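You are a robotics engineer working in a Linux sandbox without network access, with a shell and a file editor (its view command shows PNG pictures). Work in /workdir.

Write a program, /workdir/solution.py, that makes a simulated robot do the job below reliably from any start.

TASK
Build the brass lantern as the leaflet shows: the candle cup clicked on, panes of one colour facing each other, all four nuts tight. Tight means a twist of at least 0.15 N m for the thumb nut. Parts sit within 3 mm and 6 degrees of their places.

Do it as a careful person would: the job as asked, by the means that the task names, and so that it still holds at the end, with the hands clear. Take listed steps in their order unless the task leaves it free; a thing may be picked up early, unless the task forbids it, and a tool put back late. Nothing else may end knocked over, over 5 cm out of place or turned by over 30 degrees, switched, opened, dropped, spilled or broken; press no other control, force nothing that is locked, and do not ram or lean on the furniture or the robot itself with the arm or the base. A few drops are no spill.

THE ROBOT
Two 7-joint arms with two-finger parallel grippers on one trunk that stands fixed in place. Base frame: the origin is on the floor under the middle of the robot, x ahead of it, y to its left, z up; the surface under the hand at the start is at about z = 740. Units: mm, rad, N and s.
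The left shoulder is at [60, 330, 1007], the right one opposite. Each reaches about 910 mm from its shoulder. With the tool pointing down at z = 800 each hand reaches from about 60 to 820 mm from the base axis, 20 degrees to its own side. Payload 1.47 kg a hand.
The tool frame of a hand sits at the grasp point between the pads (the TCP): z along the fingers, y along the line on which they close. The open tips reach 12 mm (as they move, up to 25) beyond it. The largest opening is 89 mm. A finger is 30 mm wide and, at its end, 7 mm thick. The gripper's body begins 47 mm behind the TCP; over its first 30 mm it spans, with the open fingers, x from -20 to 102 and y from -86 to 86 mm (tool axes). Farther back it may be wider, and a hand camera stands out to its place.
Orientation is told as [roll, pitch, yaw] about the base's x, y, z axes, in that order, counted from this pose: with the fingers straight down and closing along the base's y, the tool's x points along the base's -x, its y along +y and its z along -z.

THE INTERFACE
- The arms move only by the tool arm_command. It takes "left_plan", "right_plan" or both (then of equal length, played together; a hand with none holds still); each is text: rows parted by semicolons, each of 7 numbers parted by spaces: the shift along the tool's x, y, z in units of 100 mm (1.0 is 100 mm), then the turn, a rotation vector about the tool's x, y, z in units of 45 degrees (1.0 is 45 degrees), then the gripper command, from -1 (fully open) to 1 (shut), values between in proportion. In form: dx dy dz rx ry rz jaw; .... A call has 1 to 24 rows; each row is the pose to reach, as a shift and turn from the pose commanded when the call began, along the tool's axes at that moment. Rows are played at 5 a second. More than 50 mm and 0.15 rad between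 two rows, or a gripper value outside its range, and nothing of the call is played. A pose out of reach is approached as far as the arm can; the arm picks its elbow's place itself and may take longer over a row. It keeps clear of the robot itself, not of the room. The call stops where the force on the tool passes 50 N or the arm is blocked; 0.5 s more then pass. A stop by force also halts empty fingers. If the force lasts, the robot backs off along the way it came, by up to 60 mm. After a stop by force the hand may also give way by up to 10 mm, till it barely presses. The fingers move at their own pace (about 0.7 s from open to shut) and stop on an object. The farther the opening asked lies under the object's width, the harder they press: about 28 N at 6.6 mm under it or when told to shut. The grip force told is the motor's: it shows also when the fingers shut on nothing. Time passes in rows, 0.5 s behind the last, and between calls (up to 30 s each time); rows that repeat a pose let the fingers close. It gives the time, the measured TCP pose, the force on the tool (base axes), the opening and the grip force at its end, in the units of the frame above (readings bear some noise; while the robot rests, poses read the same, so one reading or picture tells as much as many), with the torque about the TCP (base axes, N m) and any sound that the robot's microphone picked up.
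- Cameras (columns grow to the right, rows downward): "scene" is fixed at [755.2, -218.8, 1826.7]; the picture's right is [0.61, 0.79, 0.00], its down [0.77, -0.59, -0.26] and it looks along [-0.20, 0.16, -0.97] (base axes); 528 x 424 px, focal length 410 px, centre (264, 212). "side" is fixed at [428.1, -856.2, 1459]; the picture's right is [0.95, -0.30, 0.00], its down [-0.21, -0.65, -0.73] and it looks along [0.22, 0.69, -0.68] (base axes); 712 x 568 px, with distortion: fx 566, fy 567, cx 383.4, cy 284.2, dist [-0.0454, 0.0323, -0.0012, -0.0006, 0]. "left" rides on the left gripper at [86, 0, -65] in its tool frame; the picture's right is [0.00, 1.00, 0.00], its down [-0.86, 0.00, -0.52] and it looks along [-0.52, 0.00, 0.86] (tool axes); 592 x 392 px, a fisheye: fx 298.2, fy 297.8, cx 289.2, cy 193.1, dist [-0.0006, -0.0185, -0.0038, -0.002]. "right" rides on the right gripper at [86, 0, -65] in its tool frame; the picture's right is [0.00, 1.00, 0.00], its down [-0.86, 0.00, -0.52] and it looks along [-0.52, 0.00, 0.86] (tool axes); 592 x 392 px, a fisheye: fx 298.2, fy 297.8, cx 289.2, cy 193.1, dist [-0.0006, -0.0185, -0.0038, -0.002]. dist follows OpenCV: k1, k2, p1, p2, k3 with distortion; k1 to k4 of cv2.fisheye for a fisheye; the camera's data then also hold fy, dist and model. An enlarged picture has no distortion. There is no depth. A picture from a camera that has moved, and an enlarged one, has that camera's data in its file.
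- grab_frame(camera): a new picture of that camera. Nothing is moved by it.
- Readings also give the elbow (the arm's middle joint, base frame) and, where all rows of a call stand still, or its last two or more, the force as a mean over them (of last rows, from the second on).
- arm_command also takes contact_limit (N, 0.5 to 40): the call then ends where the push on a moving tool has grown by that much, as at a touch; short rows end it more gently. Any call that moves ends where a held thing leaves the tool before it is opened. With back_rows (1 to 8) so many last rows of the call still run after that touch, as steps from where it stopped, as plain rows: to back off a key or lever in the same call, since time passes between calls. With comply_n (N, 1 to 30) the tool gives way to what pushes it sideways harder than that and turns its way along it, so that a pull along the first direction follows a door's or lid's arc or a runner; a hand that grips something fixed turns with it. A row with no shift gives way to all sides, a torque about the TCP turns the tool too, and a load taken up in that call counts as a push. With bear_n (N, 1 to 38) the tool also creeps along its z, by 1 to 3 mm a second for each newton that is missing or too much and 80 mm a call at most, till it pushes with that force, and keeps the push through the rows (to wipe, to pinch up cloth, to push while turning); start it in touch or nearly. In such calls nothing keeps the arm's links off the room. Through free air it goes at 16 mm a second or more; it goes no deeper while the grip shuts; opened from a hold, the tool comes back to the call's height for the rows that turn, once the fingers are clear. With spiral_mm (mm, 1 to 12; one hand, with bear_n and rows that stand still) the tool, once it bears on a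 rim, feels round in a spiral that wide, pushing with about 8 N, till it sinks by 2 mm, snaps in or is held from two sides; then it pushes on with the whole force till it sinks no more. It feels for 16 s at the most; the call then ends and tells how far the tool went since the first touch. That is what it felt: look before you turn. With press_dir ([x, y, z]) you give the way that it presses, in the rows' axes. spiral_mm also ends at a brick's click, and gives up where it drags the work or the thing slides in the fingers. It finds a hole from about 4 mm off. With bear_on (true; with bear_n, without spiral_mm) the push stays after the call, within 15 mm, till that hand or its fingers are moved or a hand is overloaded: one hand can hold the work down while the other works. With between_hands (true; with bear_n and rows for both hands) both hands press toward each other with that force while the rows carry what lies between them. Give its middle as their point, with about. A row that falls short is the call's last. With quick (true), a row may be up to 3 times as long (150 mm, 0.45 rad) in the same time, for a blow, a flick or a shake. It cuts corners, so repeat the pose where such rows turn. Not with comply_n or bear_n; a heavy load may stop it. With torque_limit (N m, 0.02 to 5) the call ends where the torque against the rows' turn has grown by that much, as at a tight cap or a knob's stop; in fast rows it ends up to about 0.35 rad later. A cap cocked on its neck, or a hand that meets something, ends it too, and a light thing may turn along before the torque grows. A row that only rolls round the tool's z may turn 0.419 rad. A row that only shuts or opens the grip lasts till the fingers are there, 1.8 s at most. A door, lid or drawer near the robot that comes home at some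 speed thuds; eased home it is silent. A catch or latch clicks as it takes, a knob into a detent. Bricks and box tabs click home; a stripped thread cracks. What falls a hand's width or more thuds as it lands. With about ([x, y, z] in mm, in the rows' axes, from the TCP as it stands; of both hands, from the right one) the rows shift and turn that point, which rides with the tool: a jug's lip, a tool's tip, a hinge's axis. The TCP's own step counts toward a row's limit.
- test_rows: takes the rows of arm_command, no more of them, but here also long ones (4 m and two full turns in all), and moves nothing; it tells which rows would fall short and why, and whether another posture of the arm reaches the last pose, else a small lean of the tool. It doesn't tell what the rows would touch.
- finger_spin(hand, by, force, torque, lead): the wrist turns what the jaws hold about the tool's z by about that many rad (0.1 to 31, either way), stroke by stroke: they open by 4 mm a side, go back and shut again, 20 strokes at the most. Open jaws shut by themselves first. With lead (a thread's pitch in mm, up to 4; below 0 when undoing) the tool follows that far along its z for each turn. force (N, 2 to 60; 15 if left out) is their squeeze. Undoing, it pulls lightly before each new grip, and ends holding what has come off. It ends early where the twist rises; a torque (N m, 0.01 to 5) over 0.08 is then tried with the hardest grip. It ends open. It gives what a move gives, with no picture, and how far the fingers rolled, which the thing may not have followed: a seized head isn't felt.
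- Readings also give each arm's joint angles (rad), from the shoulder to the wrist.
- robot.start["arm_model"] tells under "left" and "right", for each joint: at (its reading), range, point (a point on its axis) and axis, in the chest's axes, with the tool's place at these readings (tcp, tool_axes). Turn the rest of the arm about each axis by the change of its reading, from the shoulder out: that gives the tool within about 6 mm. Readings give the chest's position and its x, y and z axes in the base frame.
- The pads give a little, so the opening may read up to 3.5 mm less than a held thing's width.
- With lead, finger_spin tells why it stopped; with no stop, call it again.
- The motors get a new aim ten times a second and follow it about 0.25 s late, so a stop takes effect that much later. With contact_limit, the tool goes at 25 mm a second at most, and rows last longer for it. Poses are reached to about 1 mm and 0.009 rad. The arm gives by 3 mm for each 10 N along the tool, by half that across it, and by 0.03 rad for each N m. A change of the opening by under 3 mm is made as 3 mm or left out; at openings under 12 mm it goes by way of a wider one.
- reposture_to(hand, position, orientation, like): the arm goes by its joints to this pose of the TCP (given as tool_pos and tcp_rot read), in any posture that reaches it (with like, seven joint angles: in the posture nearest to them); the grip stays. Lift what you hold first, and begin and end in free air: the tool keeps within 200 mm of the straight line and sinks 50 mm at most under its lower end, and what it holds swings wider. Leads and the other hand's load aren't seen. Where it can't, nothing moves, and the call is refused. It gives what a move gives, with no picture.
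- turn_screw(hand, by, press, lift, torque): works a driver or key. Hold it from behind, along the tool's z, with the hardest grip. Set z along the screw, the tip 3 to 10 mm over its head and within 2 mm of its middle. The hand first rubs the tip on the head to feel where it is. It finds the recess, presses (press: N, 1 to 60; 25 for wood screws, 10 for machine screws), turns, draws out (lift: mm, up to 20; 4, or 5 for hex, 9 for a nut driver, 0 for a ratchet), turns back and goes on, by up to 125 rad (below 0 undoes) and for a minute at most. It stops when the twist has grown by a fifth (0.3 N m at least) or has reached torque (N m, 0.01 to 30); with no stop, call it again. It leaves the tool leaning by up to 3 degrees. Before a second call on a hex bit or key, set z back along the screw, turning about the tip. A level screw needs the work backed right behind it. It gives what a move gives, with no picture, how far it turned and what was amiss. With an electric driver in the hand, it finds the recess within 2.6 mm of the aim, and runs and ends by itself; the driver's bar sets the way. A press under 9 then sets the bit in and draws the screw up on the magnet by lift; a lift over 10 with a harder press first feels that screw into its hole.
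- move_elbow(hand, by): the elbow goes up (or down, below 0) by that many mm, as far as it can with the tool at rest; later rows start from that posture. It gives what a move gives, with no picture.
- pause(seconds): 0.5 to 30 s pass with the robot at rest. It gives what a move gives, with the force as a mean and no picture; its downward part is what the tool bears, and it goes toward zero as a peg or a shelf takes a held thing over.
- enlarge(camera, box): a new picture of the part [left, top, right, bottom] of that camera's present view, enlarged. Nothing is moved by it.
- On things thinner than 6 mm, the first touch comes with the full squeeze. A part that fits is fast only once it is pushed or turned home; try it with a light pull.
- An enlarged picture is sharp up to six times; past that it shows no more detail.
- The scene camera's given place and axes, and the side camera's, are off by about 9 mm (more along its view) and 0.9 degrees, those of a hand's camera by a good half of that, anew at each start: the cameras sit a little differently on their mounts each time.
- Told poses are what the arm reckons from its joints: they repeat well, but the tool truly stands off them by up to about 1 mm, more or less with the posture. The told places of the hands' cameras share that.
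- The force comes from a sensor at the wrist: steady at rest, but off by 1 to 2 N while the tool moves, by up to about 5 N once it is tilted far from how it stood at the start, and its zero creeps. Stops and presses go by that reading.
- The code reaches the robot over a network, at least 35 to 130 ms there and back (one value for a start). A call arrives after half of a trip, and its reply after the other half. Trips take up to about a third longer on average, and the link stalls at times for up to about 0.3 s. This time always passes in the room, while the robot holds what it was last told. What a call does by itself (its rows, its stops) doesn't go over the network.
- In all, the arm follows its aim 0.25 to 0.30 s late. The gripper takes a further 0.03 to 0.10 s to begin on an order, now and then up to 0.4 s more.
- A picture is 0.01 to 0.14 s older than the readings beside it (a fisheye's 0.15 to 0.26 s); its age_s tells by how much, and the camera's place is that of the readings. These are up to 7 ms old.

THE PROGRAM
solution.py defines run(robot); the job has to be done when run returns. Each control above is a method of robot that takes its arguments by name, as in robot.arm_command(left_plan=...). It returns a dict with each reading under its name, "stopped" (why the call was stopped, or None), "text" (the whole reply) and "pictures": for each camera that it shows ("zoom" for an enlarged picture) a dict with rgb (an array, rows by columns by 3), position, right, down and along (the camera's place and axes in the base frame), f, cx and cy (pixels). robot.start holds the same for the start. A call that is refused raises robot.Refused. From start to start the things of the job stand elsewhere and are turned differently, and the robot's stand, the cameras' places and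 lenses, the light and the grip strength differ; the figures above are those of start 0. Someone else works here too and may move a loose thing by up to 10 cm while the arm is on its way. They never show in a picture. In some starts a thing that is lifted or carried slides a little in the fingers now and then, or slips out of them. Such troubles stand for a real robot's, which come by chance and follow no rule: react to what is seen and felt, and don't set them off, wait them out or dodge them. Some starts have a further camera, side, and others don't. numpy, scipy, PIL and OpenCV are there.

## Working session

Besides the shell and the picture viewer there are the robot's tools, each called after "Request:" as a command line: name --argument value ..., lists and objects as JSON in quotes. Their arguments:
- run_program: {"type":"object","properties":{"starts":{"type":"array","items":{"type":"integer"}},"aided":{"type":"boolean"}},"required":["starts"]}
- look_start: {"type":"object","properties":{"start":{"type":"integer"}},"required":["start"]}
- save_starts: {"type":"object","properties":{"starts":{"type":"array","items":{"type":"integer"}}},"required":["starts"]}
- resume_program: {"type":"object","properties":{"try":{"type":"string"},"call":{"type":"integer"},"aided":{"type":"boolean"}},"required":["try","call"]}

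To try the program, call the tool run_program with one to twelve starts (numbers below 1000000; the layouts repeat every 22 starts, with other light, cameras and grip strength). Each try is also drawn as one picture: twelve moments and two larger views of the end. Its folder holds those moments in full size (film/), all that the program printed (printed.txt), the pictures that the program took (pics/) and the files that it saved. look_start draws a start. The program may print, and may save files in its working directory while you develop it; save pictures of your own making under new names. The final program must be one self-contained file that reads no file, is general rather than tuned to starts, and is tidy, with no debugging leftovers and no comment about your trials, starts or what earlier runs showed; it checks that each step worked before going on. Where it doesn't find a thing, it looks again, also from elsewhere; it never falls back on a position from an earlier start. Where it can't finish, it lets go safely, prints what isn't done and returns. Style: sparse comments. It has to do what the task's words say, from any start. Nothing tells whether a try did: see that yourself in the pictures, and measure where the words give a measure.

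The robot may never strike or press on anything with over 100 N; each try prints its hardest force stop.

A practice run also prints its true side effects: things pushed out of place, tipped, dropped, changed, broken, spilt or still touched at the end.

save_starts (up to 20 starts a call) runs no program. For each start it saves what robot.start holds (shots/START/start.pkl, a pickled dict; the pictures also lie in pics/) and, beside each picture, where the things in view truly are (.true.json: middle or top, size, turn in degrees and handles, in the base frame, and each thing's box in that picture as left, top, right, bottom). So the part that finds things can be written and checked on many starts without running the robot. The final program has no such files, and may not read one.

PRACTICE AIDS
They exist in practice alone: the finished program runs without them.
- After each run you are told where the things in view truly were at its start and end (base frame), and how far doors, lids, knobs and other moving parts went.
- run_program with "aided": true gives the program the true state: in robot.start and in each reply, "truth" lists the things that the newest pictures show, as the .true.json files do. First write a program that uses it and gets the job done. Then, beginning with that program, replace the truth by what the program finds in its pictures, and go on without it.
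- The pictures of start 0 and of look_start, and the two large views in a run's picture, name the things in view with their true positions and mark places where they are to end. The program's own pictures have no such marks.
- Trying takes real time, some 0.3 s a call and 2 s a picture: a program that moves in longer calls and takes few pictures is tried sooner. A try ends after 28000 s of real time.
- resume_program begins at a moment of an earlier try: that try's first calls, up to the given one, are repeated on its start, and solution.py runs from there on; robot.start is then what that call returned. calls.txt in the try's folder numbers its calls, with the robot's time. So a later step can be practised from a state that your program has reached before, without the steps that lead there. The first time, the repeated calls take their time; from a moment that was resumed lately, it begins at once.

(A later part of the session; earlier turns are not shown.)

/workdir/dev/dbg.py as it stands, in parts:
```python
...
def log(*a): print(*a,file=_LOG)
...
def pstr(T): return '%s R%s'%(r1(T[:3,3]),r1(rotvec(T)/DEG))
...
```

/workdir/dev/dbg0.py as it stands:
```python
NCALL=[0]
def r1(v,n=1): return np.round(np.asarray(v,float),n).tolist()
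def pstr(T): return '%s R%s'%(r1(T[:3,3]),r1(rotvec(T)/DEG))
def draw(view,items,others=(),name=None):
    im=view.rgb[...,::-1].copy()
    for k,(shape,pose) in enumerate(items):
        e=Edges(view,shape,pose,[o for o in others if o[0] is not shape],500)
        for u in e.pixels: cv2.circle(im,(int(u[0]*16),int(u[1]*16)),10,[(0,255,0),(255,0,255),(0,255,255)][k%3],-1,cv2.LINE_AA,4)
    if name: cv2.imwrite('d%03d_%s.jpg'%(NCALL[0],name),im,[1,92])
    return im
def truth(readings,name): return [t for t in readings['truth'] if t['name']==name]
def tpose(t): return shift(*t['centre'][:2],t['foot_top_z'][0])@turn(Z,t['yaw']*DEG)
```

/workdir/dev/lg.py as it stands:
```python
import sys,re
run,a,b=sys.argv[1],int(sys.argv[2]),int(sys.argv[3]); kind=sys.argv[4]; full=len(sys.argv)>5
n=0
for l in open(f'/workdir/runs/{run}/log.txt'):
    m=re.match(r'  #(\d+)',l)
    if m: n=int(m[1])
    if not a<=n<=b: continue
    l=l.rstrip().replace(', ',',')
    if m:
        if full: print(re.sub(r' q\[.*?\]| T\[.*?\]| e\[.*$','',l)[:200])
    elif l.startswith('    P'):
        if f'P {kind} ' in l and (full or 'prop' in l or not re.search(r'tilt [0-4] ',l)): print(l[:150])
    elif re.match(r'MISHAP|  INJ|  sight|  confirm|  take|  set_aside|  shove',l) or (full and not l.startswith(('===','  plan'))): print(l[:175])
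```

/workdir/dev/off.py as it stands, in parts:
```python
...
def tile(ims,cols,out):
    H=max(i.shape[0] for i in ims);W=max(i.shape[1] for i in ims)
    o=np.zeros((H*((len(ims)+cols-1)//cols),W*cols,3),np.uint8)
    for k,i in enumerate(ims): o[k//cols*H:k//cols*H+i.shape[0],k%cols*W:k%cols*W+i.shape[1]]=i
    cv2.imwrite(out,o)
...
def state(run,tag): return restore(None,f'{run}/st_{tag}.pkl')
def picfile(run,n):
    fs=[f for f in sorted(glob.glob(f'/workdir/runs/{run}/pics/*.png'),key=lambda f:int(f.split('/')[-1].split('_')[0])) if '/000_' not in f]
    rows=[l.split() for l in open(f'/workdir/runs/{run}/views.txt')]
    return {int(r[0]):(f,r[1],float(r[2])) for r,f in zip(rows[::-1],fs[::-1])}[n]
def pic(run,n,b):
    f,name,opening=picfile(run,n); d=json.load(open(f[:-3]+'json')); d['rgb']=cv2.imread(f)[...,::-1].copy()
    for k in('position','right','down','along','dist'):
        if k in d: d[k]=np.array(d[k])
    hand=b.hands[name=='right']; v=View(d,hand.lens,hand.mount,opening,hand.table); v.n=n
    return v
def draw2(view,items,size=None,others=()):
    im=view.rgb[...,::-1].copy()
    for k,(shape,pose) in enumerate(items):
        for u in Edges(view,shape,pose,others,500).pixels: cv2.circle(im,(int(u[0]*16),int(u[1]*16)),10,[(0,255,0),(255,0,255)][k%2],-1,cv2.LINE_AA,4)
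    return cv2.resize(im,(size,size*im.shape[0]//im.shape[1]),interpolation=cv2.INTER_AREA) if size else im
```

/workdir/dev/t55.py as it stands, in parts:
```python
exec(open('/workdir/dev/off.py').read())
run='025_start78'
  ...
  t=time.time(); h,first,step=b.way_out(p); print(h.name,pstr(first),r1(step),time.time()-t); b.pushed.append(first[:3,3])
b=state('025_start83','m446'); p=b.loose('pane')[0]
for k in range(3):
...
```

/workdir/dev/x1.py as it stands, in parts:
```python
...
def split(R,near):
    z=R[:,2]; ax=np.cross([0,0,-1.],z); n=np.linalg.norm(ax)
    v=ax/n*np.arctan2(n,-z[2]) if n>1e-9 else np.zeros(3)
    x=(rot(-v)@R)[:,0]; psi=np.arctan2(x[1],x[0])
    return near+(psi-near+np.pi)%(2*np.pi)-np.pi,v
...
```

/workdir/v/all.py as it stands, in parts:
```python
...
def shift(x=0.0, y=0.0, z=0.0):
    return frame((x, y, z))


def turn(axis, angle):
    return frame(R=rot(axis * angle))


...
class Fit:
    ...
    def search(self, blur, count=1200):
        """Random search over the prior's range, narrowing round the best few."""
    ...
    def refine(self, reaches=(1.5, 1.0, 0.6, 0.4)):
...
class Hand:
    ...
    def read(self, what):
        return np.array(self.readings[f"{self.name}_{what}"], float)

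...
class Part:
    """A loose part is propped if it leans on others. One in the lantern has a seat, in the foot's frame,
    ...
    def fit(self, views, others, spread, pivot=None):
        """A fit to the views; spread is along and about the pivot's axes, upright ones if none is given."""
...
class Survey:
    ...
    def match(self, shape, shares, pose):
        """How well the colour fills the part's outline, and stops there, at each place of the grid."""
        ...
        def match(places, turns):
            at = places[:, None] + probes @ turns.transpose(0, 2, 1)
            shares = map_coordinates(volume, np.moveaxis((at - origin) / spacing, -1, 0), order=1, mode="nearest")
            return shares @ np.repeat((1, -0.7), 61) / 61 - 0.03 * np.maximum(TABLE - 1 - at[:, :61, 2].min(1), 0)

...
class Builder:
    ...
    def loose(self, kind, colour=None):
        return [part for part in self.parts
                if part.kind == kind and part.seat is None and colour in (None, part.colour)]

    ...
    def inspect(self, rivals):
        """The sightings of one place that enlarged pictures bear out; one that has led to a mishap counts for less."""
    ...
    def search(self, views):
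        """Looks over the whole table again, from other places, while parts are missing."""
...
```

```bash
cd /workdir; python3 dev/lg.py 026_start94 55 135 cup f | cut -c1-190 | head -150
```

```text
  #56 164s/149 r arm_c n21  -> [560.4,-269.4,913.1] F[0.1,-0.6,0.4] op88.8/0.0 
  inspect [553.0,-293.0,764.0] [('nut','',0.71,0.46,'t90')]
  #58 169s/154 r arm_c n17  -> [603.4,-256.3,913.6] F[-0.3,-0.2,0.5] op88.8/0.1 
  #59 173s/156 r arm_c n16  -> [636.4,-245.3,913.3] F[-0.8,0.4,0.3] op88.8/0.1 
  #61 178s/159 r arm_c n21  -> [618.4,-225.8,914.8] F[-1.0,-0.9,1.5] op88.8/0.0 
  #63 183s/162 r arm_c n21  -> [627.4,-201.1,912.9] F[-0.2,-0.5,0.3] op88.8/0.0 
  inspect [624.0,-225.0,764.0] [('nut','',0.67,0.49,'t89')]
  register post 102.1s
    P cup brass  [572.9,-67.2,765.5] 0.50 tilt 0
    missing []
STEP 0 secure_nuts ()
STEP 0 fetch_foot ()
  #65 188s/166 r arm_c n18  -> [620.0,48.0,949.4] F[-0.7,-0.4,0.7] op29.6/0.0 
  lantern [665.4,115.3,740.6] R[0.1,-0.0,19.3] score 0.69 step [-0.9,-1.3,0.6] [0.05,-0.03,-0.14]
  #67 189s/168 r arm_c n2  -> [623.7,47.2,930.2] F[-0.6,-0.4,0.8] op29.6/0.1 
  #68 192s/169 r arm_c n2 {'contact_limit': 4} -> [632.9,50.8,876.0] F[-0.5,-0.3,0.8] op29.6/0.0 
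  feel -> -0.35825043630401837 1.3s
  #69 193s/170 r arm_c n1  -> [632.9,51.1,876.3] F[0.2,0.9,0.8] op5.9/27.5 
  #70 196s/173 r arm_c n12  -> [518.2,10.7,876.2] F[3.3,1.1,0.5] op8.1/27.8 
  #71 198s/174 r arm_c n1  -> [518.2,10.6,876.1] F[-0.6,-0.3,0.6] op29.6/0.1 
  #72 200s/175 r arm_c n5  -> [504.3,6.2,951.4] F[-0.6,-0.4,0.7] op29.6/0.0 
  lantern [575.2,57.4,741.0] R[0.1,-0.0,-4.7] score 0.66 step [0.0,0.0,0.1] [0.06,-0.04,0.03]
STEP 0 fit_next ()
  #74 206s/182 r arm_c n10  -> [573.1,-67.2,846.7] F[-0.2,0.2,0.2] op42.5/0.0 
  sight cup [572.5,-67.6,750.2] R[-0.0,0.1,0.0] scores [0.18]
  #76 207s/184 r arm_c n2  -> [571.9,-67.4,830.4] F[-0.3,0.3,0.2] op42.5/0.0 
  #77 210s/186 r arm_c n8 {'contact_limit': 4} -> [572.6,-67.1,790.5] F[-0.3,0.1,0.3] op42.5/0.0 
  feel -> 0.3755957742871399 1.5s
  #78 211s/187 r arm_c n1  -> [572.4,-67.0,790.4] F[-0.6,0.4,0.2] op26.6/27.7 
  close_in -> None 3.3s
  take -> ('right','[0.0,-0.0,39.9] R[173.9,46.6,0.0]') 10.5s
  #79 212s/188 r arm_c n4  -> [572.6,-67.5,825.4] F[-0.2,0.1,-0.6] op26.6/28.0 
  #80 215s/191 r arm_c n11  -> [575.0,57.4,946.6] F[-0.1,0.1,-0.4] op26.6/28.2 
  #82 218s/195 l arm_c n11  -> [417.5,315.3,1039.1] F[-0.1,0.1,0.0] op88.8/0.1 
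  lantern [575.3,57.5,740.7] R[0.0,-0.0,-4.7] score 0.68 step [0.1,0.2,-0.2] [0.0,-0.01,-0.01]
  lantern [575.8,57.3,741.1] R[-0.1,-0.1,-4.5] score 0.62 step [0.4,-0.1,0.4] [-0.07,-0.12,0.15]
  load score [0.69,0.69] step [-0.16,0.14,0.9] [0.07,0.01,0.0] doubt [0.07,0.05,0.07] [0.2,0.22,0.0]
  #84 220s/197 r arm_c n1  -> [575.0,57.2,947.4] F[-0.2,0.2,-0.3] op26.6/27.9 
  #85 225s/202 r arm_c n6 {'contact_limit': 4} -> [575.1,57.6,828.8] F[-0.1,0.2,-0.3] op26.6/27.8 
  lantern [575.2,57.6,740.9] R[0.0,-0.0,-4.7] score 0.78 step [-0.1,0.0,0.2] [0.03,-0.02,-0.0]
  #87 227s/203 r arm_c n2  -> [575.5,58.0,821.8] F[0.0,0.2,-0.3] op26.6/27.5 
  #88 228s/205 r arm_c n5 {'contact_limit': 12} -> [575.4,58.2,810.8] F[-0.8,-0.3,3.2] op26.6/27.4 
  feel -> 1.124888457099266 1.4s
  !! lower the cup didn't go in
MISHAP 88 try 1 the cup didn't go in
  #89 231s/207 r arm_c n11  -> [575.3,57.3,947.9] F[-0.2,0.1,-0.5] op26.6/27.8 
  take -> ('right','[-0.2,0.1,40.8] R[-173.8,-46.6,-0.0]') 0.0s
  #90 233s/209 r arm_c n4  -> [575.3,57.3,947.8] F[-0.3,0.1,-0.4] op26.6/27.8 
  lantern [575.4,57.7,740.9] R[0.0,-0.0,-4.7] score 0.69 step [0.1,0.2,0.0] [0.02,-0.02,0.0]
  lantern [575.9,57.2,741.1] R[-0.1,-0.1,-4.5] score 0.62 step [0.5,-0.3,0.3] [-0.06,-0.14,0.15]
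  load score [0.69,0.69] step [0.08,-0.03,3.87] [-0.08,-1.14,0.0] doubt [0.07,0.05,0.06] [0.2,0.22,0.0]
  #93 234s/212 r arm_c n1  -> [574.2,58.3,951.1] F[-0.3,0.2,-0.2] op26.6/27.5 
  #94 240s/217 r arm_c n6 {'contact_limit': 4} -> [575.3,57.6,832.3] F[-0.2,0.1,-0.3] op26.6/27.4 
  lantern [575.2,57.4,740.8] R[0.0,-0.0,-4.6] score 0.77 step [-0.1,-0.3,-0.1] [0.04,-0.03,0.02]
  #96 241s/218 r arm_c n2  -> [574.6,58.0,825.5] F[-0.1,0.3,-0.1] op26.6/27.6 
  #97 242s/220 r arm_c n5 {'contact_limit': 12} -> [574.7,57.8,813.2] F[-0.4,0.2,-0.2] op26.6/27.7 
  feel -> -0.27196454383940827 1.6s
  #98 244s/221 r arm_c n4 {'contact_limit': 5} -> [575.2,57.9,810.4] F[-0.3,0.0,0.4] op26.6/28.2 ['stopped in row 4']
  feel -> 5.928035456159842 1.4s
  lower -> None 3.0s
  #99 248s/226 r arm_c n15 {'contact_limit': 30} -> [578.2,58.1,799.6] F[-8.7,-7.2,26.6] op26.6/28.4 ['heard: snap']
  #100 249s/227 r arm_c n1  -> [578.2,58.1,799.5] F[-0.4,0.2,0.3] op42.9/0.0 
  #101 252s/228 r arm_c n8  -> [575.8,58.0,911.6] F[-0.4,0.3,0.4] op42.9/0.0 
MISHAP 101 try 2 the right hand was stopped: it fell short
  #102 253s/229 r arm_c n3  -> [575.4,58.1,931.2] F[-0.2,0.3,0.4] op42.9/0.0 
  #103 257s/233 r arm_c n7  -> [578.3,58.1,849.3] F[-0.1,0.2,0.3] op42.9/0.1 
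  !! sight the cup is not where it was
  sight cup [578.7,58.3,754.9] R[0.4,-0.2,-19.7] scores [0.1]
  !! take the cup is not where it was
MISHAP 104 try 3 the cup is not where it was
  #105 260s/236 l arm_c n11  -> [350.0,440.1,1020.7] F[0.0,0.2,0.1] op88.8/0.1 
  #106 262s/237 r arm_c n6  -> [579.0,57.9,931.2] F[-0.1,0.3,0.1] op42.9/0.1 
  #107 266s/239 r arm_c n16  -> [595.5,25.5,950.4] F[-0.3,0.7,0.4] op88.8/0.1 
  #109 271s/243 r arm_c n19  -> [587.6,58.6,933.9] F[-0.8,-0.2,1.4] op88.8/0.0 
  #111 275s/246 r arm_c n20  -> [581.2,66.7,934.4] F[0.0,-0.9,0.7] op88.8/0.1 
  #113 280s/250 r arm_c n19  -> [551.7,83.3,950.7] F[0.2,0.2,0.1] op88.8/0.2 
  lantern [576.5,56.7,741.3] R[-0.3,-0.2,-4.7] score 0.55 step [1.1,-0.2,0.5] [-0.29,-0.21,-0.04]
  #115 292s/264 r arm_c n20  -> [576.7,62.2,951.5] F[-0.3,0.2,0.5] op88.8/0.0 
  #116 297s/267 r arm_c n19  -> [596.4,45.4,952.4] F[-0.6,0.2,0.7] op88.8/0.0 
  #118 302s/271 r arm_c n21  -> [571.2,54.4,934.7] F[-0.6,-1.0,1.3] op88.8/0.1 
  #120 307s/274 r arm_c n21  -> [568.9,81.4,952.9] F[0.3,-0.3,0.1] op88.8/0.1 
  inspect [576.0,58.0,776.0] [('cup','p',0.53,0.33,'t4'),('cup','p',0.52,0.37,'t0'),('cup','p',0.52,0.36,'t0'),('cup','p',0.52,0.37,'t0'),('cup','p',0.51,0.44,'t0'),('cup','p'
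  register post 25.3s
    missing []
  #122 311s/279 r arm_c n13  -> [569.7,66.0,925.1] F[0.0,-0.1,0.3] op43.3/0.1 
  #123 314s/281 r arm_c n13  -> [569.2,56.0,859.5] F[-0.4,0.0,0.5] op43.3/0.1 
  lantern [575.3,57.2,740.6] R[-0.0,-0.1,-4.6] score 0.65 step [-0.9,-0.0,-0.7] [-0.03,-0.06,0.11]
  sight cup [575.3,57.2,764.6] R[-0.0,-0.1,-4.6] scores [0.65]
  #125 316s/283 r arm_c n2  -> [570.1,56.4,843.9] F[-0.5,-0.1,0.7] op43.3/0.0 
  #126 319s/285 r arm_c n8 {'contact_limit': 4} -> [573.4,57.2,804.6] F[-0.6,-0.2,0.7] op43.3/0.0 
  feel -> 0.14858333780972327 1.5s
  #127 320s/286 r arm_c n1  -> [573.3,57.4,804.9] F[-0.4,0.4,0.9] op26.6/27.8 
  close_in -> None 3.4s
  take -> ('right','[-1.7,-0.0,39.8] R[177.6,23.4,7.8]') 9.5s
  #128 321s/287 r arm_c n2 {'contact_limit': 12} -> [572.9,56.8,804.9] F[0.6,1.4,-5.2] op26.6/28.3 
  feel -> 3.999999999999101 1.0s
  !! lower the cup didn't go in
MISHAP 128 try 4 the cup didn't go in
  #129 324s/290 r arm_c n11  -> [573.8,56.7,945.4] F[-0.4,0.0,-11.1] op26.6/27.7 
  take -> ('right','[-1.7,-0.0,39.8] R[177.6,23.4,7.8]') 0.0s
  #130 325s/292 r arm_c n4  -> [573.5,57.5,946.4] F[-0.5,-0.1,-11.1] op26.6/28.0 
  #132 328s/296 l arm_c n11  -> [417.7,315.6,1039.0] F[-0.1,0.4,0.0] op88.8/0.0 
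  !! lantern_in the lantern is not where it was
  lantern [570.7,60.2,741.3] R[0.0,0.1,-4.4] score 0.14 step [-4.5,2.6,0.6] [0.0,0.13,0.14]
  !! measure the lantern is not where it was
MISHAP 133 try 5 the lantern is not where it was
  #134 331s/301 l arm_c n11  -> [349.5,440.4,1019.9] F[0.1,0.2,0.2] op88.8/0.1 
  #135 336s/305 r arm_c n18  -> [592.6,24.5,970.2] F[-0.4,0.6,-11.2] op26.6/27.4 
```

View /workdir/runs/026_start94/film.png

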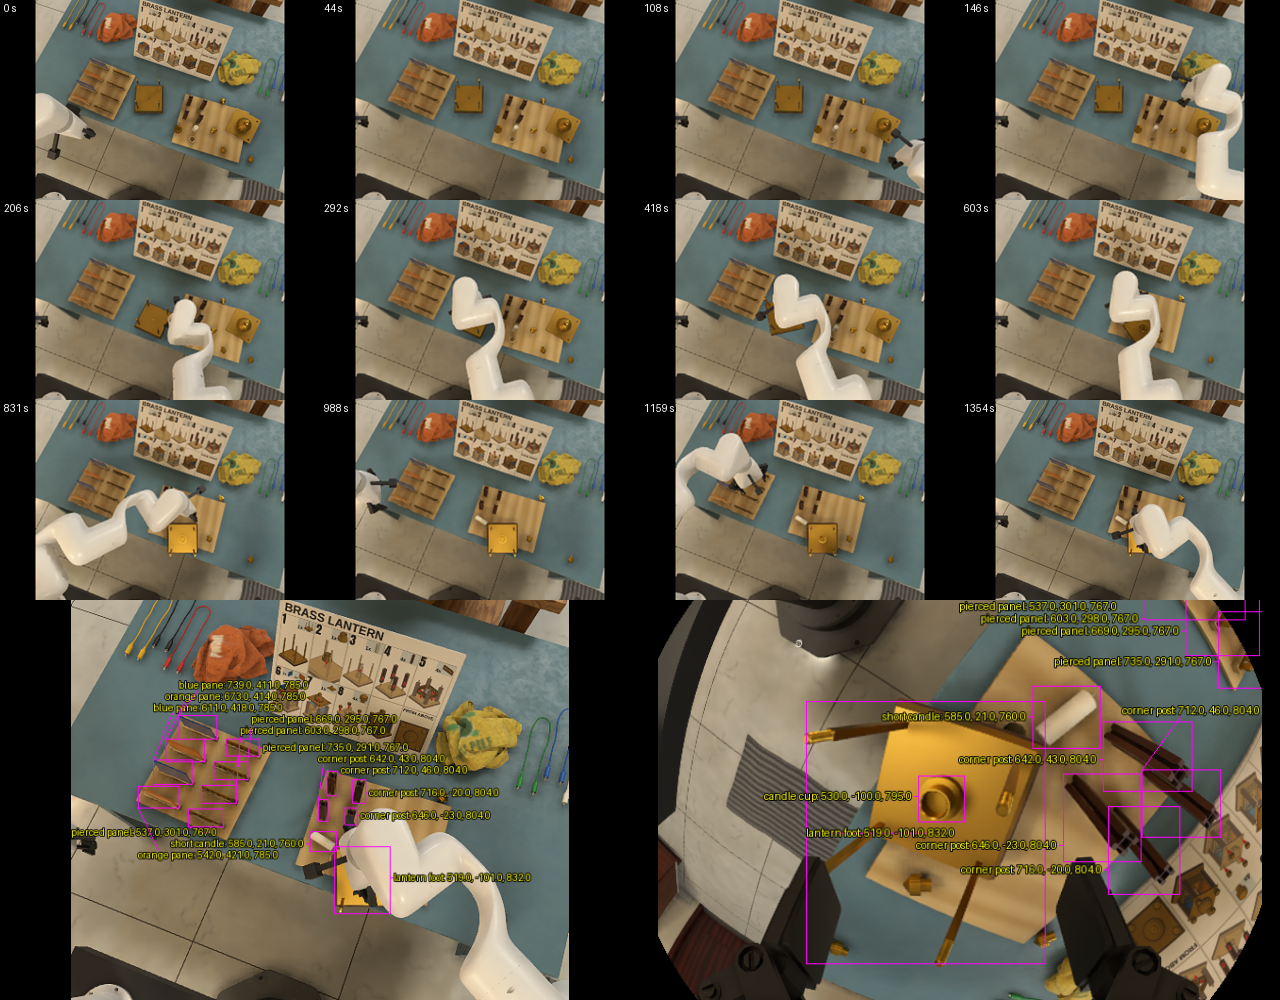

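```bash
cd /workdir; grep -n "#9[89] \|#10[01] " runs/026_start94/log.txt | cut -c1-330; sed -n 97,102p runs/026_start94/calls.txt | cut -c1-250; cat > dev/t56.py <<'EOF'
import re,glob,sys
kind=sys.argv[1]
for f in sorted(glob.glob('/workdir/runs/02[2-9]*/log.txt')):
    L=open(f).read().split('\n'); cur=None
    for i,l in enumerate(L):
        m=re.match(r'  sight (\w+)',l)
        if m: cur=m[1]
        if cur==kind and l.startswith(('  lower ->','  !! lower')):
            j=i-1; out=[]
            while L[j].startswith('  feel') and L[j-1].startswith('  #'):
                c=L[j-1]; z=re.search(r'-> \[.*?, .*?, (.*?)\] F(\[.*?\])',c); out.insert(0,'%.1f%s z%s F%s'%(float(L[j].split()[2]),'S'*('stopped' in c),z[1],z[2].replace(' ',''))); j-=2
            nxt=L[i+1] if kind=='cup' and L[i+1].startswith('  #') else ''
            if nxt:
                z=re.search(r'-> \[.*?, .*?, (.*?)\] F(\[.*?\]).*\] (.*) e(\[.*?\])',nxt); nxt=z and '|| z%s F%s %s e%s'%(z[1],z[2].replace(' ',''),z[3][:45],z[4])
            print(f.split('/')[3][:3]+f.split('/')[3][-2:],'FAIL' if '!!' in l else 'ok  ',' | '.join(out),nxt)
EOF
python3 dev/t56.py cup | cut -c1-220
```

```text
123:  #98 244s/221 r arm_c n4 {'contact_limit': 5} -> [575.2, 57.9, 810.4] F[-0.3, 0.0, 0.4] T[-0.02, -0.05, 0.0] op26.6/28.2 q[0.9, 0.8, -0.4, 1.4, 0.3, 1.0, 0.3] ['stopped in row 4'] e[0.4, 0.3, 5.9][0.08, 0.12, 0.01]
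126:  #99 248s/226 r arm_c n15 {'contact_limit': 30} -> [578.2, 58.1, 799.6] F[-8.7, -7.2, 26.6] T[-0.29, 0.17, 0.0] op26.6/28.4 q[0.9, 0.8, -0.4, 1.4, 0.3, 1.0, 0.3] ['heard: snap'] e[3.0, 0.2, 19.2][0.2, -0.43, -0.11]
127:  #100 249s/227 r arm_c n1  -> [578.2, 58.1, 799.5] F[-0.4, 0.2, 0.3] T[-0.03, -0.05, 0.01] op42.9/0.0 q[0.9, 0.8, -0.4, 1.4, 0.3, 1.0, 0.3]  e[3.0, 0.2, 19.1][0.08, -0.45, -0.11]
128:  #101 252s/228 r arm_c n8  -> [575.8, 58.0, 911.6] F[-0.4, 0.3, 0.4] T[-0.03, -0.06, 0.0] op42.9/0.0 q[0.9, 0.7, -0.4, 1.3, 0.2, 1.2, 0.3]  e[-2.4, -0.1, -19.4][-0.15, 0.5, -0.0]
97 242.5 s arm_command
98 243.8 s arm_command
99 247.5 s arm_command
100 249.4 s arm_command
101 251.6 s arm_command
102 252.9 s arm_command
02366 ok   -0.4 z807.3 F[-0.1,0.1,-0.7] | 6.7S z805.4 F[-0.3,0.1,-0.1] || z799.3 F[2.4,2.0,-0.8] ['heard: snap', 'stopped in row 1'] e[1.7, 1.0, 23.9]
02367 ok   -0.1 z809.7 F[-0.5,0.0,-0.3] | 6.6S z807.4 F[-0.4,0.1,0.3] || z800.6 F[1.6,1.9,-0.4] ['heard: snap', 'stopped in row 1'] e[1.1, 0.8, 23.2]
02368 ok   0.6 z809.5 F[0.3,0.6,-0.2] | 6.4S z806.3 F[0.0,0.2,0.6] || z799.3 F[0.8,2.1,0.4] ['heard: snap', 'stopped in row 1'] e[1.0, 2.0, 23.0]
02369 ok   -0.2 z808.0 F[0.2,-0.3,-0.2] | 6.4S z805.6 F[0.6,-0.2,0.2] || z799.5 F[2.4,1.8,-0.2] ['heard: snap', 'stopped in row 1'] e[1.4, 0.8, 23.9]
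02370 ok   -0.3 z807.9 F[0.4,0.1,-0.3] | 6.5S z805.7 F[0.0,-0.1,0.5] || z799.2 F[2.0,2.0,-0.7] ['heard: snap', 'stopped in row 1'] e[0.9, 1.0, 23.5]
02371 ok   -0.7 z808.4 F[-0.6,0.3,-0.8] | 6.0S z806.1 F[-0.4,0.3,-0.3] || z799.2 F[2.7,2.0,-1.2] ['heard: snap', 'stopped in row 1'] e[1.7, 1.3, 23.1]
02372 ok   -0.5 z809.6 F[-0.4,-0.7,-1.1] | 6.3S z807.4 F[-0.5,-0.8,0.1] || z800.0 F[2.9,1.2,-1.1] ['heard: snap', 'stopped in row 1'] e[1.6, 0.4, 22.6]
02574 ok   -0.3 z808.8 F[0.8,-0.2,-1.0] | 6.3S z806.4 F[0.2,-0.1,-0.5] || z800.4 F[1.0,0.3,-0.5] ['heard: snap', 'stopped in row 1'] e[1.9, 1.0, 24.0]
02575 ok   0.1 z809.0 F[0.2,0.0,-0.1] | 6.5S z806.4 F[0.6,0.2,0.5] || z799.4 F[2.5,2.1,-0.9] ['heard: snap', 'stopped in row 1'] e[1.4, 0.8, 23.0]
02576 ok   -0.1 z808.9 F[-0.1,-0.1,-0.1] | 5.9S z805.9 F[0.1,-0.4,0.3] || z799.1 F[3.0,0.8,-1.2] ['heard: snap', 'stopped in row 1'] e[1.5, 0.8, 23.2]
02577 ok   -0.1 z808.9 F[0.3,0.2,-0.4] | 6.6S z806.6 F[0.3,0.1,0.5] || z799.2 F[0.7,0.4,0.5] ['heard: snap', 'stopped in row 1'] e[1.8, 0.9, 22.6]
02578 FAIL 2.9 z811.5 F[-1.5,-1.1,3.2] 
02578 ok   -0.4 z808.4 F[-0.1,0.0,-0.7] | 6.1S z805.9 F[-0.3,0.0,0.0] || z799.4 F[1.1,1.7,-0.7] ['heard: snap', 'stopped in row 1'] e[1.3, 1.9, 23.5]
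02579 ok   0.0 z808.7 F[-0.2,0.0,-0.4] | 6.4S z806.1 F[0.1,0.2,0.5] || z800.1 F[1.5,-1.1,0.3] ['heard: snap', 'stopped in row 1'] e[1.4, -0.9, 24.0]
02580 ok   -0.4 z807.8 F[-0.9,0.1,-0.1] | 6.3S z805.5 F[-0.8,-0.1,0.8] || z799.5 F[1.3,2.1,0.1] ['heard: snap', 'stopped in row 1'] e[1.1, 1.3, 24.0]
02583 ok   -0.6 z809.0 F[0.1,-0.2,-0.6] | 5.8S z806.4 F[-0.6,-0.3,0.2] || z800.4 F[-1.4,0.3,1.1] ['heard: snap', 'stopped in row 1'] e[1.3, -0.6, 24.0]
02584 ok   -0.5 z807.3 F[0.1,0.3,0.1] | 6.5S z805.3 F[0.8,0.2,0.8] || z799.3 F[2.4,-2.4,-0.3] ['heard: snap', 'stopped in row 1'] e[1.3, -1.0, 24.0]
02585 ok   -0.9 z806.4 F[-0.7,0.6,-0.7] | 6.1S z804.4 F[-0.5,0.6,-0.4] || z799.4 F[-0.9,-0.7,-0.5] ['heard: snap', 'stopped in row 1'] e[1.0, -0.8, 25.0]
02688 ok   -0.4 z807.3 F[0.2,0.2,-0.6] | 6.5S z805.2 F[0.0,0.3,0.2] || z798.3 F[2.5,1.1,-0.9] ['heard: snap', 'stopped in row 1'] e[2.1, 0.6, 23.1]
02689 ok   -0.1 z808.4 F[0.6,-0.1,-0.7] | 6.2S z805.7 F[0.3,-0.1,-0.1] || z798.7 F[3.8,2.3,-1.7] ['heard: snap', 'stopped in row 1'] e[1.6, 0.5, 23.0]
02690 ok   -0.3 z807.2 F[-1.1,-0.8,-0.7] | 6.7S z805.2 F[-0.9,-1.0,0.2] || z799.0 F[0.4,1.9,-1.8] ['heard: snap', 'stopped in row 1'] e[0.1, 1.2, 23.8]
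02691 ok   0.1 z809.2 F[0.0,-0.2,-0.7] | 6.4S z806.5 F[-0.4,-0.4,0.2] || z799.7 F[0.2,-0.2,-0.2] ['heard: snap', 'stopped in row 1'] e[1.6, 1.1, 23.2]
02692 ok   0.1 z808.8 F[0.1,-0.5,-0.4] | 6.4S z806.1 F[0.3,-0.5,-0.2] || z799.1 F[3.2,1.1,-1.5] ['heard: snap', 'stopped in row 1'] e[1.3, 0.9, 23.0]
02693 ok   -0.0 z812.9 F[0.1,0.4,-0.3] | 6.2S z810.1 F[0.1,0.3,0.2] || z799.4 F[0.1,0.2,1.0] ['heard: snap', 'stopped in row 1'] e[2.2, 1.6, 19.3]
02694 FAIL 1.1 z810.8 F[-0.8,-0.3,3.2] 
02694 ok   -0.3 z813.2 F[-0.4,0.2,-0.2] | 5.9S z810.4 F[-0.3,0.0,0.4] || z799.6 F[-8.7,-7.2,26.6] ['heard: snap'] e[3.0, 0.2, 19.2]
02694 FAIL 4.0 z804.9 F[0.6,1.4,-5.2] 
02695 FAIL 2.8 z811.0 F[-2.3,-1.7,5.7] 
02695 ok   -0.7 z807.2 F[0.4,0.2,-0.4] | 6.3S z805.2 F[0.1,0.7,0.6] || z799.1 F[-2.2,-0.4,0.9] ['heard: snap', 'stopped in row 1'] e[2.0, 1.4, 23.9]
```

```bash
cd /workdir; tail -5 runs/026_start94/log.txt | cut -c1-250; tail -5 runs/026_start94/printed.txt; ls runs/026_start94 | grep -v "^d[0-9]\|^st_"; grep -h "=== saved" runs/026_start9[1-5]/log.txt | awk '{print $NF}' | sort -n | tail -3; grep "=== saved" runs/026_start94/log.txt | tail -3; for s in 88 89 90 91 92 93 95; do grep "=== saved" runs/026_start$s/log.txt | tail -1; done
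```

```text
  #471 1349s/1421 r arm_c n20  -> [545.4, -90.9, 954.3] F[-0.7, -1.2, 0.7] T[0.17, -0.11, 0.01] op88.8/0.0 q[-0.9, 0.5, 1.5, 2.0, -0.5, 0.9, -0.3]  e[0.3, 0.1, 0.1][0.14, 0.11, -0.04]
  #473 1354s/1425 r arm_c n19  -> [518.9, -68.6, 950.1] F[-0.4, -0.4, 0.3] T[0.08, -0.07, 0.0] op88.4/0.1 q[-0.6, 0.8, 1.5, 1.8, -0.7, 1.3, -1.2]  e[-0.1, 0.2, -0.4][0.07, -0.16, -0.13]
=== saved reg474 call 474 time 1353.8 real 1426 cpu 308 rss 624
  !! lantern_in the lantern is not where it was
  lantern [540.7, -101.3, 748.5] R[-0.1, -0.2, 18.7] score 0.19 step [-1.0, -3.3, -0.1] [-0.16, -0.13, 0.79] 
mishap 430 1205s the lantern is not where it was
mishap 438 1228s the lantern is not where it was
mishap 447 1260s the lantern is not where it was
mishap 456 1291s the lantern is not where it was
mishap 465 1322s the lantern is not where it was
calls.txt
film
film.png
log.txt
pics
printed.txt
solution.py
views.txt
594
624
624
=== saved reg465 call 465 time 1322.4 real 1381 cpu 301 rss 594
=== saved m465 call 465 time 1322.4 real 1388 cpu 307 rss 624
=== saved reg474 call 474 time 1353.8 real 1426 cpu 308 rss 624
=== saved sta19 call 532 time 1668.7 real 1931 cpu 77 rss 510
=== saved sta19 call 528 time 1691.6 real 2035 cpu 69 rss 533
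=== saved sta19 call 553 time 1784.8 real 2061 cpu 82 rss 497
=== saved sta19 call 654 time 2063.6 real 2294 cpu 103 rss 525
=== saved sta19 call 535 time 2101.2 real 2521 cpu 68 rss 508
=== saved sta19 call 507 time 1670.9 real 1989 cpu 70 rss 486
=== saved sta19 call 606 time 1775.7 real 2103 cpu 82 rss 512
```

```bash
cd /workdir; python3 dev/t56.py candle | grep -B0 -A1 FAIL | cut -c1-220; python3 dev/t56.py nut | grep -A1 FAIL | cut -c1-220; python3 dev/lg.py 026_start91 415 600 nut | cut -c1-170;  python3 dev/lg.py 026_start88 470 500 nut f | cut -c1-170
```

```text
02575 FAIL 10.6 z848.3 F[-4.9,-4.3,17.1] 
02575 ok   -0.1 z837.4 F[0.2,-0.5,-0.1] | 4.7S z835.2 F[0.0,-0.3,0.6] 
--
02690 FAIL 10.1 z856.8 F[-1.1,-0.1,3.1] 
02690 ok   0.1 z846.4 F[-1.4,-1.0,-0.3] | 4.9S z844.2 F[-1.4,-1.0,0.3] 
--
02695 FAIL 11.2 z848.4 F[-7.3,-4.8,17.2] 
02695 ok   0.0 z837.9 F[0.4,0.4,0.3] | 4.6S z835.5 F[0.3,0.2,0.8] 
02576 FAIL 6.8 z924.4 F[-3.7,-1.8,8.9] 
02576 ok   1.3 z917.7 F[-1.4,-0.7,3.0] 
--
02690 FAIL 6.1 z924.5 F[-2.6,-2.9,8.8] 
02690 ok   1.0 z917.8 F[-1.0,-1.4,2.8] | 11.0S z917.8 F[-0.2,-1.0,1.4] 
--
02695 FAIL 6.8S z924.3 F[-1.2,0.5,-1.1] 
02695 ok   0.5S z917.8 F[-0.2,0.7,0.3] | 10.5S z917.8 F[-0.1,0.7,-0.2] 
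  confirm roof [0.74] best 0.74 [0.1,-0.4,0.4] R[-0.1,0.1,0.5] n [392]
  sight nut [563.4,-488.9,754.1] R[36.4,-105.3,-105.2] scores [0.0,0.0,0.0,0.0]
MISHAP 422 try 1 the nut is not where it was
    P nut brass  [682.8,-448.3,754.2] 0.48 tilt 90
    P nut brass  [809.9,-237.7,754.0] 0.71 tilt 90
    P nut brass  [596.5,-252.3,766.8] 0.54 tilt 0
    P nut brass  [526.1,-555.7,754.3] 0.74 tilt 90
  sight nut [519.8,-571.1,753.4] R[22.7,115.5,114.9] scores [0.59,0.59,0.59,0.59]
  take -> ('right','[-13.8,-0.0,33.6] R[-97.5,97.5,-45.5]') 8.2s
  set_aside -> None 34.8s
  sight nut [559.7,-557.8,740.9] R[-0.2,-0.1,0.0] scores [0.67,0.67,0.3,0.26]
  sight nut [559.7,-558.4,740.9] R[0.3,-0.2,0.0] scores [0.69,0.69,0.36,0.27]
  take -> ('right','[0.0,0.0,34.0] R[155.9,90.0,0.0]') 18.2s
  confirm nut [0.54,0.54,0.54,0.05] best 0.54 [0.3,-0.4,0.3] R[0.1,-0.1,0.0] n [165,160]
  sight nut [596.4,-251.6,749.7] R[0.2,-0.3,0.0] scores [0.62,0.62,0.4,0.36]
  sight nut [596.6,-251.5,750.0] R[0.4,-0.2,-0.0] scores [0.62,0.62,0.4,0.3]
  take -> ('right','[0.0,-0.0,34.0] R[178.5,23.5,0.0]') 11.6s
  confirm nut [0.66,0.66,0.66,0.05] best 0.66 [-0.0,-0.3,0.4] R[-0.1,-0.1,0.0] n [166,155]
  sight nut [689.0,-432.7,753.8] R[89.3,-14.2,-14.2] scores [0.6,0.6,0.59,0.6]
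  take -> ('right','[-13.8,-0.0,33.6] R[-97.5,97.5,-45.5]') 10.3s
MISHAP 505 try 1 the nut slipped out of the fingers
    P nut brass  [809.9,-237.7,754.0] 0.71 tilt 90
    P nut brass  [668.9,-478.8,749.6] 0.53 tilt 180
  sight nut [668.9,-478.7,766.1] R[179.9,0.0,-0.2] scores [0.38,0.38,0.27,0.24]
MISHAP 524 try 2 the nut is not where it was
    P nut brass  [809.9,-237.7,754.0] 0.71 tilt 90
    P nut brass  [668.8,-478.8,749.7] 0.50 tilt 180
  sight nut [668.3,-470.3,770.6] R[179.3,-0.0,-1.0] scores [0.39,0.41,0.27,0.24]
MISHAP 549 try 3 the fingers missed the nut
    P nut brass  [809.9,-237.7,754.0] 0.71 tilt 90
    P nut brass  [670.2,-492.4,755.4] 0.76 tilt 142
  sight nut [666.7,-483.5,767.8] R[140.4,24.2,8.9] scores [0.63,0.62,0.61,0.62]
  take -> ('right','[-20.8,-0.0,7.4] R[-39.0,39.0,-83.7]') 9.8s
  set_aside -> None 20.2s
  sight nut [664.9,-481.3,753.9] R[90.3,-0.3,-0.3] scores [0.63,0.63,0.63,0.63]
  take -> ('right','[-15.6,0.0,31.0] R[-90.7,90.7,-52.4]') 7.0s
  set_aside -> None 20.5s
  sight nut [668.3,-497.6,740.8] R[0.1,-0.3,-15.0] scores [0.82,0.82,0.36,0.34]
  take -> ('right','[0.0,-0.0,34.0] R[178.5,23.5,0.0]') 9.1s
  #472 1382s/1626 r arm_c n18  -> [643.4,-228.1,898.5] F[-0.1,0.3,0.0] op41.5/0.0 
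  #473 1386s/1628 r arm_c n18  -> [759.5,-377.2,817.7] F[-0.1,0.1,-0.1] op41.5/0.1 
  sight nut [811.2,-401.7,752.6] R[54.5,-88.8,-88.4] scores [0.59,0.59,0.59,0.6]
  #475 1388s/1630 r arm_c n2  -> [766.4,-379.6,805.7] F[-0.1,0.3,-0.1] op41.5/0.1 
  #476 1391s/1632 r arm_c n8 {'contact_limit': 4} -> [781.4,-388.3,775.9] F[0.1,0.0,0.0] op41.5/0.1 ['stopped in row 8']
  feel -> 5.604418138825256 1.5s
  #477 1392s/1633 r arm_c n3  -> [761.2,-375.9,819.0] F[0.0,0.1,0.1] op41.5/0.0 
  !! close_in the fingers met something beside the nut
  !! take the fingers met something beside the nut
  !! set_aside the fingers met something beside the nut
MISHAP 477 try 1 the fingers met something beside the nut
  #478 1393s/1633 r arm_c n3  -> [761.5,-375.5,827.8] F[0.1,0.1,0.0] op41.5/0.1 
  #479 1398s/1636 r arm_c n21  -> [756.9,-390.7,855.4] F[0.1,0.2,0.2] op88.8/0.0 
  #480 1403s/1639 r arm_c n20  -> [751.1,-410.2,889.6] F[-0.3,0.3,0.2] op88.8/0.0 
  #481 1408s/1642 r arm_c n20  -> [747.1,-424.0,909.7] F[0.0,0.3,0.2] op88.8/0.0 
  #483 1412s/1646 r arm_c n19  -> [803.4,-399.8,914.5] F[-0.2,0.0,0.1] op88.8/0.1 
  #485 1417s/1649 r arm_c n20  -> [804.5,-389.2,914.4] F[0.1,0.2,0.2] op88.8/0.1 
  #487 1422s/1653 r arm_c n19  -> [753.3,-356.0,910.0] F[0.2,0.3,0.1] op88.8/0.1 
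  #489 1434s/1666 r arm_c n20  -> [762.1,-387.2,912.2] F[0.1,0.5,0.1] op88.8/0.0 
  #490 1438s/1669 r arm_c n19  -> [768.9,-413.8,912.8] F[-0.1,0.2,0.1] op88.8/0.1 
  #492 1443s/1672 r arm_c n21  -> [790.8,-394.1,914.5] F[-0.2,0.3,0.0] op88.8/0.0 
  #494 1448s/1676 r arm_c n21  -> [772.3,-370.9,912.8] F[0.0,0.4,0.2] op88.8/0.0 
  inspect [797.0,-395.0,753.0] [('nut','',0.73,0.58,'t90'),('nut','p',0.66,0.54,'t90'),('nut','p',0.66,0.54,'t90'),('nut','p',0.66,0.53,'t90'),('nut','p',0.64,0.55,'t90')
  register post 24.1s
    P nut brass  [796.7,-394.7,752.7] 0.58 tilt 90
    missing []
  !! take no grasp suits the nut
  #496 1453s/1680 r arm_c n14  -> [765.1,-373.8,862.0] F[-0.3,0.2,0.3] op40.8/0.0 
  #497 1456s/1682 r arm_c n13  -> [760.4,-376.5,819.7] F[-0.1,0.2,0.2] op40.8/0.1 
  sight nut [811.4,-401.6,752.3] R[54.4,-88.8,-88.5] scores [0.6,0.6,0.61,0.6]
  #499 1458s/1684 r arm_c n2  -> [767.1,-379.2,805.9] F[0.0,0.1,0.0] op40.8/0.2 
  #500 1461s/1685 r arm_c n8 {'contact_limit': 4} -> [785.7,-388.5,771.6] F[0.0,0.2,0.1] op40.8/0.2 
  feel -> 0.18873185042853777 1.5s
```

```bash
cd /workdir; grep -n "inspect" runs/026_start91/log.txt | tail -4 | cut -c1-200; ls runs/026_start91/d5[0-4]*; cat > dev/t57.py <<'EOF'
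exec(open('/workdir/dev/off.py').read())
run='025_start83'
b=state(run,'reg755'); iv=[pic(run,n,b) for n in (757,759,761)]
p=Part('nut','brass'); p.pose=shift(624.6,-468.5,767)@turn(X,np.pi)
f=p.fit(iv,[],(3,3,5,4,4,0)).search(2).refine(); print(pstr(f.pose),f.score)
run='026_start91'
ns=[int(l.split()[0]) for l in open(f'/workdir/runs/{run}/views.txt')]
n=int(sorted(glob.glob(f'/workdir/runs/{run}/d5[0-4]*inspect.jpg'))[0].split('/d')[-1][:3]); k=ns.index(n)
b=state(run,'m524'); iv=[pic(run,x,b) for x in ns[k-2:k+1]]
p.pose=shift(668.9,-478.7,766)@turn(X,np.pi)
f=p.fit(iv,[],(3,3,5,4,4,0)).search(2).refine(); print(pstr(f.pose),f.score, pstr(b.loose('board')[0].pose))
tile([draw2(v,[(f.shape,f.pose)],400) for v in iv]+[draw2(pic(run,524,b),[(f.shape,f.pose)],400)],4,'a.jpg')
EOF
python3 dev/t57.py
```

```text
702:  inspect [526.0, -556.0, 754.0] [('nut', '', 0.75, 0.74, 't90'), ('nut', 'p', 0.64, 0.69, 't90'), ('nut', 'p', 0.64, 0.7, 't90'), ('nut', 'p', 0.64, 0.68, 't90'), ('nut', 'p', 0.63, 0.69, 't90'),
835:  inspect [669.0, -479.0, 750.0] [('nut', '', 0.87, 0.53, 't180'), ('nut', 'p', 0.68, 0.5, 't180'), ('nut', 'p', 0.42, 0.14, 't48'), ('nut', 'p', 0.33, 0.1, 't126'), ('nut', 'p', 0.28, 0.03, 't123
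873:  inspect [669.0, -479.0, 750.0] [('nut', '', 0.9, 0.5, 't180'), ('nut', 'p', 0.71, 0.46, 't180'), ('nut', 'p', 0.71, 0.46, 't180')] 
918:  inspect [670.0, -492.0, 755.0] [('nut', '', 1.02, 0.76, 't142'), ('nut', 'p', 0.86, 0.71, 't142'), ('nut', 'p', 0.58, 0.2, 't68'), ('nut', 'p', 0.51, 0.15, 't74'), ('nut', 'p', 0.5, 0.2, 't161')
runs/026_start91/d500_nut.jpg
runs/026_start91/d522_inspect.jpg
runs/026_start91/d524_nut.jpg
runs/026_start91/d542_inspect.jpg
runs/026_start91/d544_nut.jpg
[624.6, -468.5, 766.8] R[-179.9, -0.0, 0.4] 0.4902117485870112
[668.9, -478.7, 765.9] R[179.9, 0.0, -0.3] 0.5540045115593101 [644.5, -258.8, 740.0] R[0.0, 0.0, 0.0]
```

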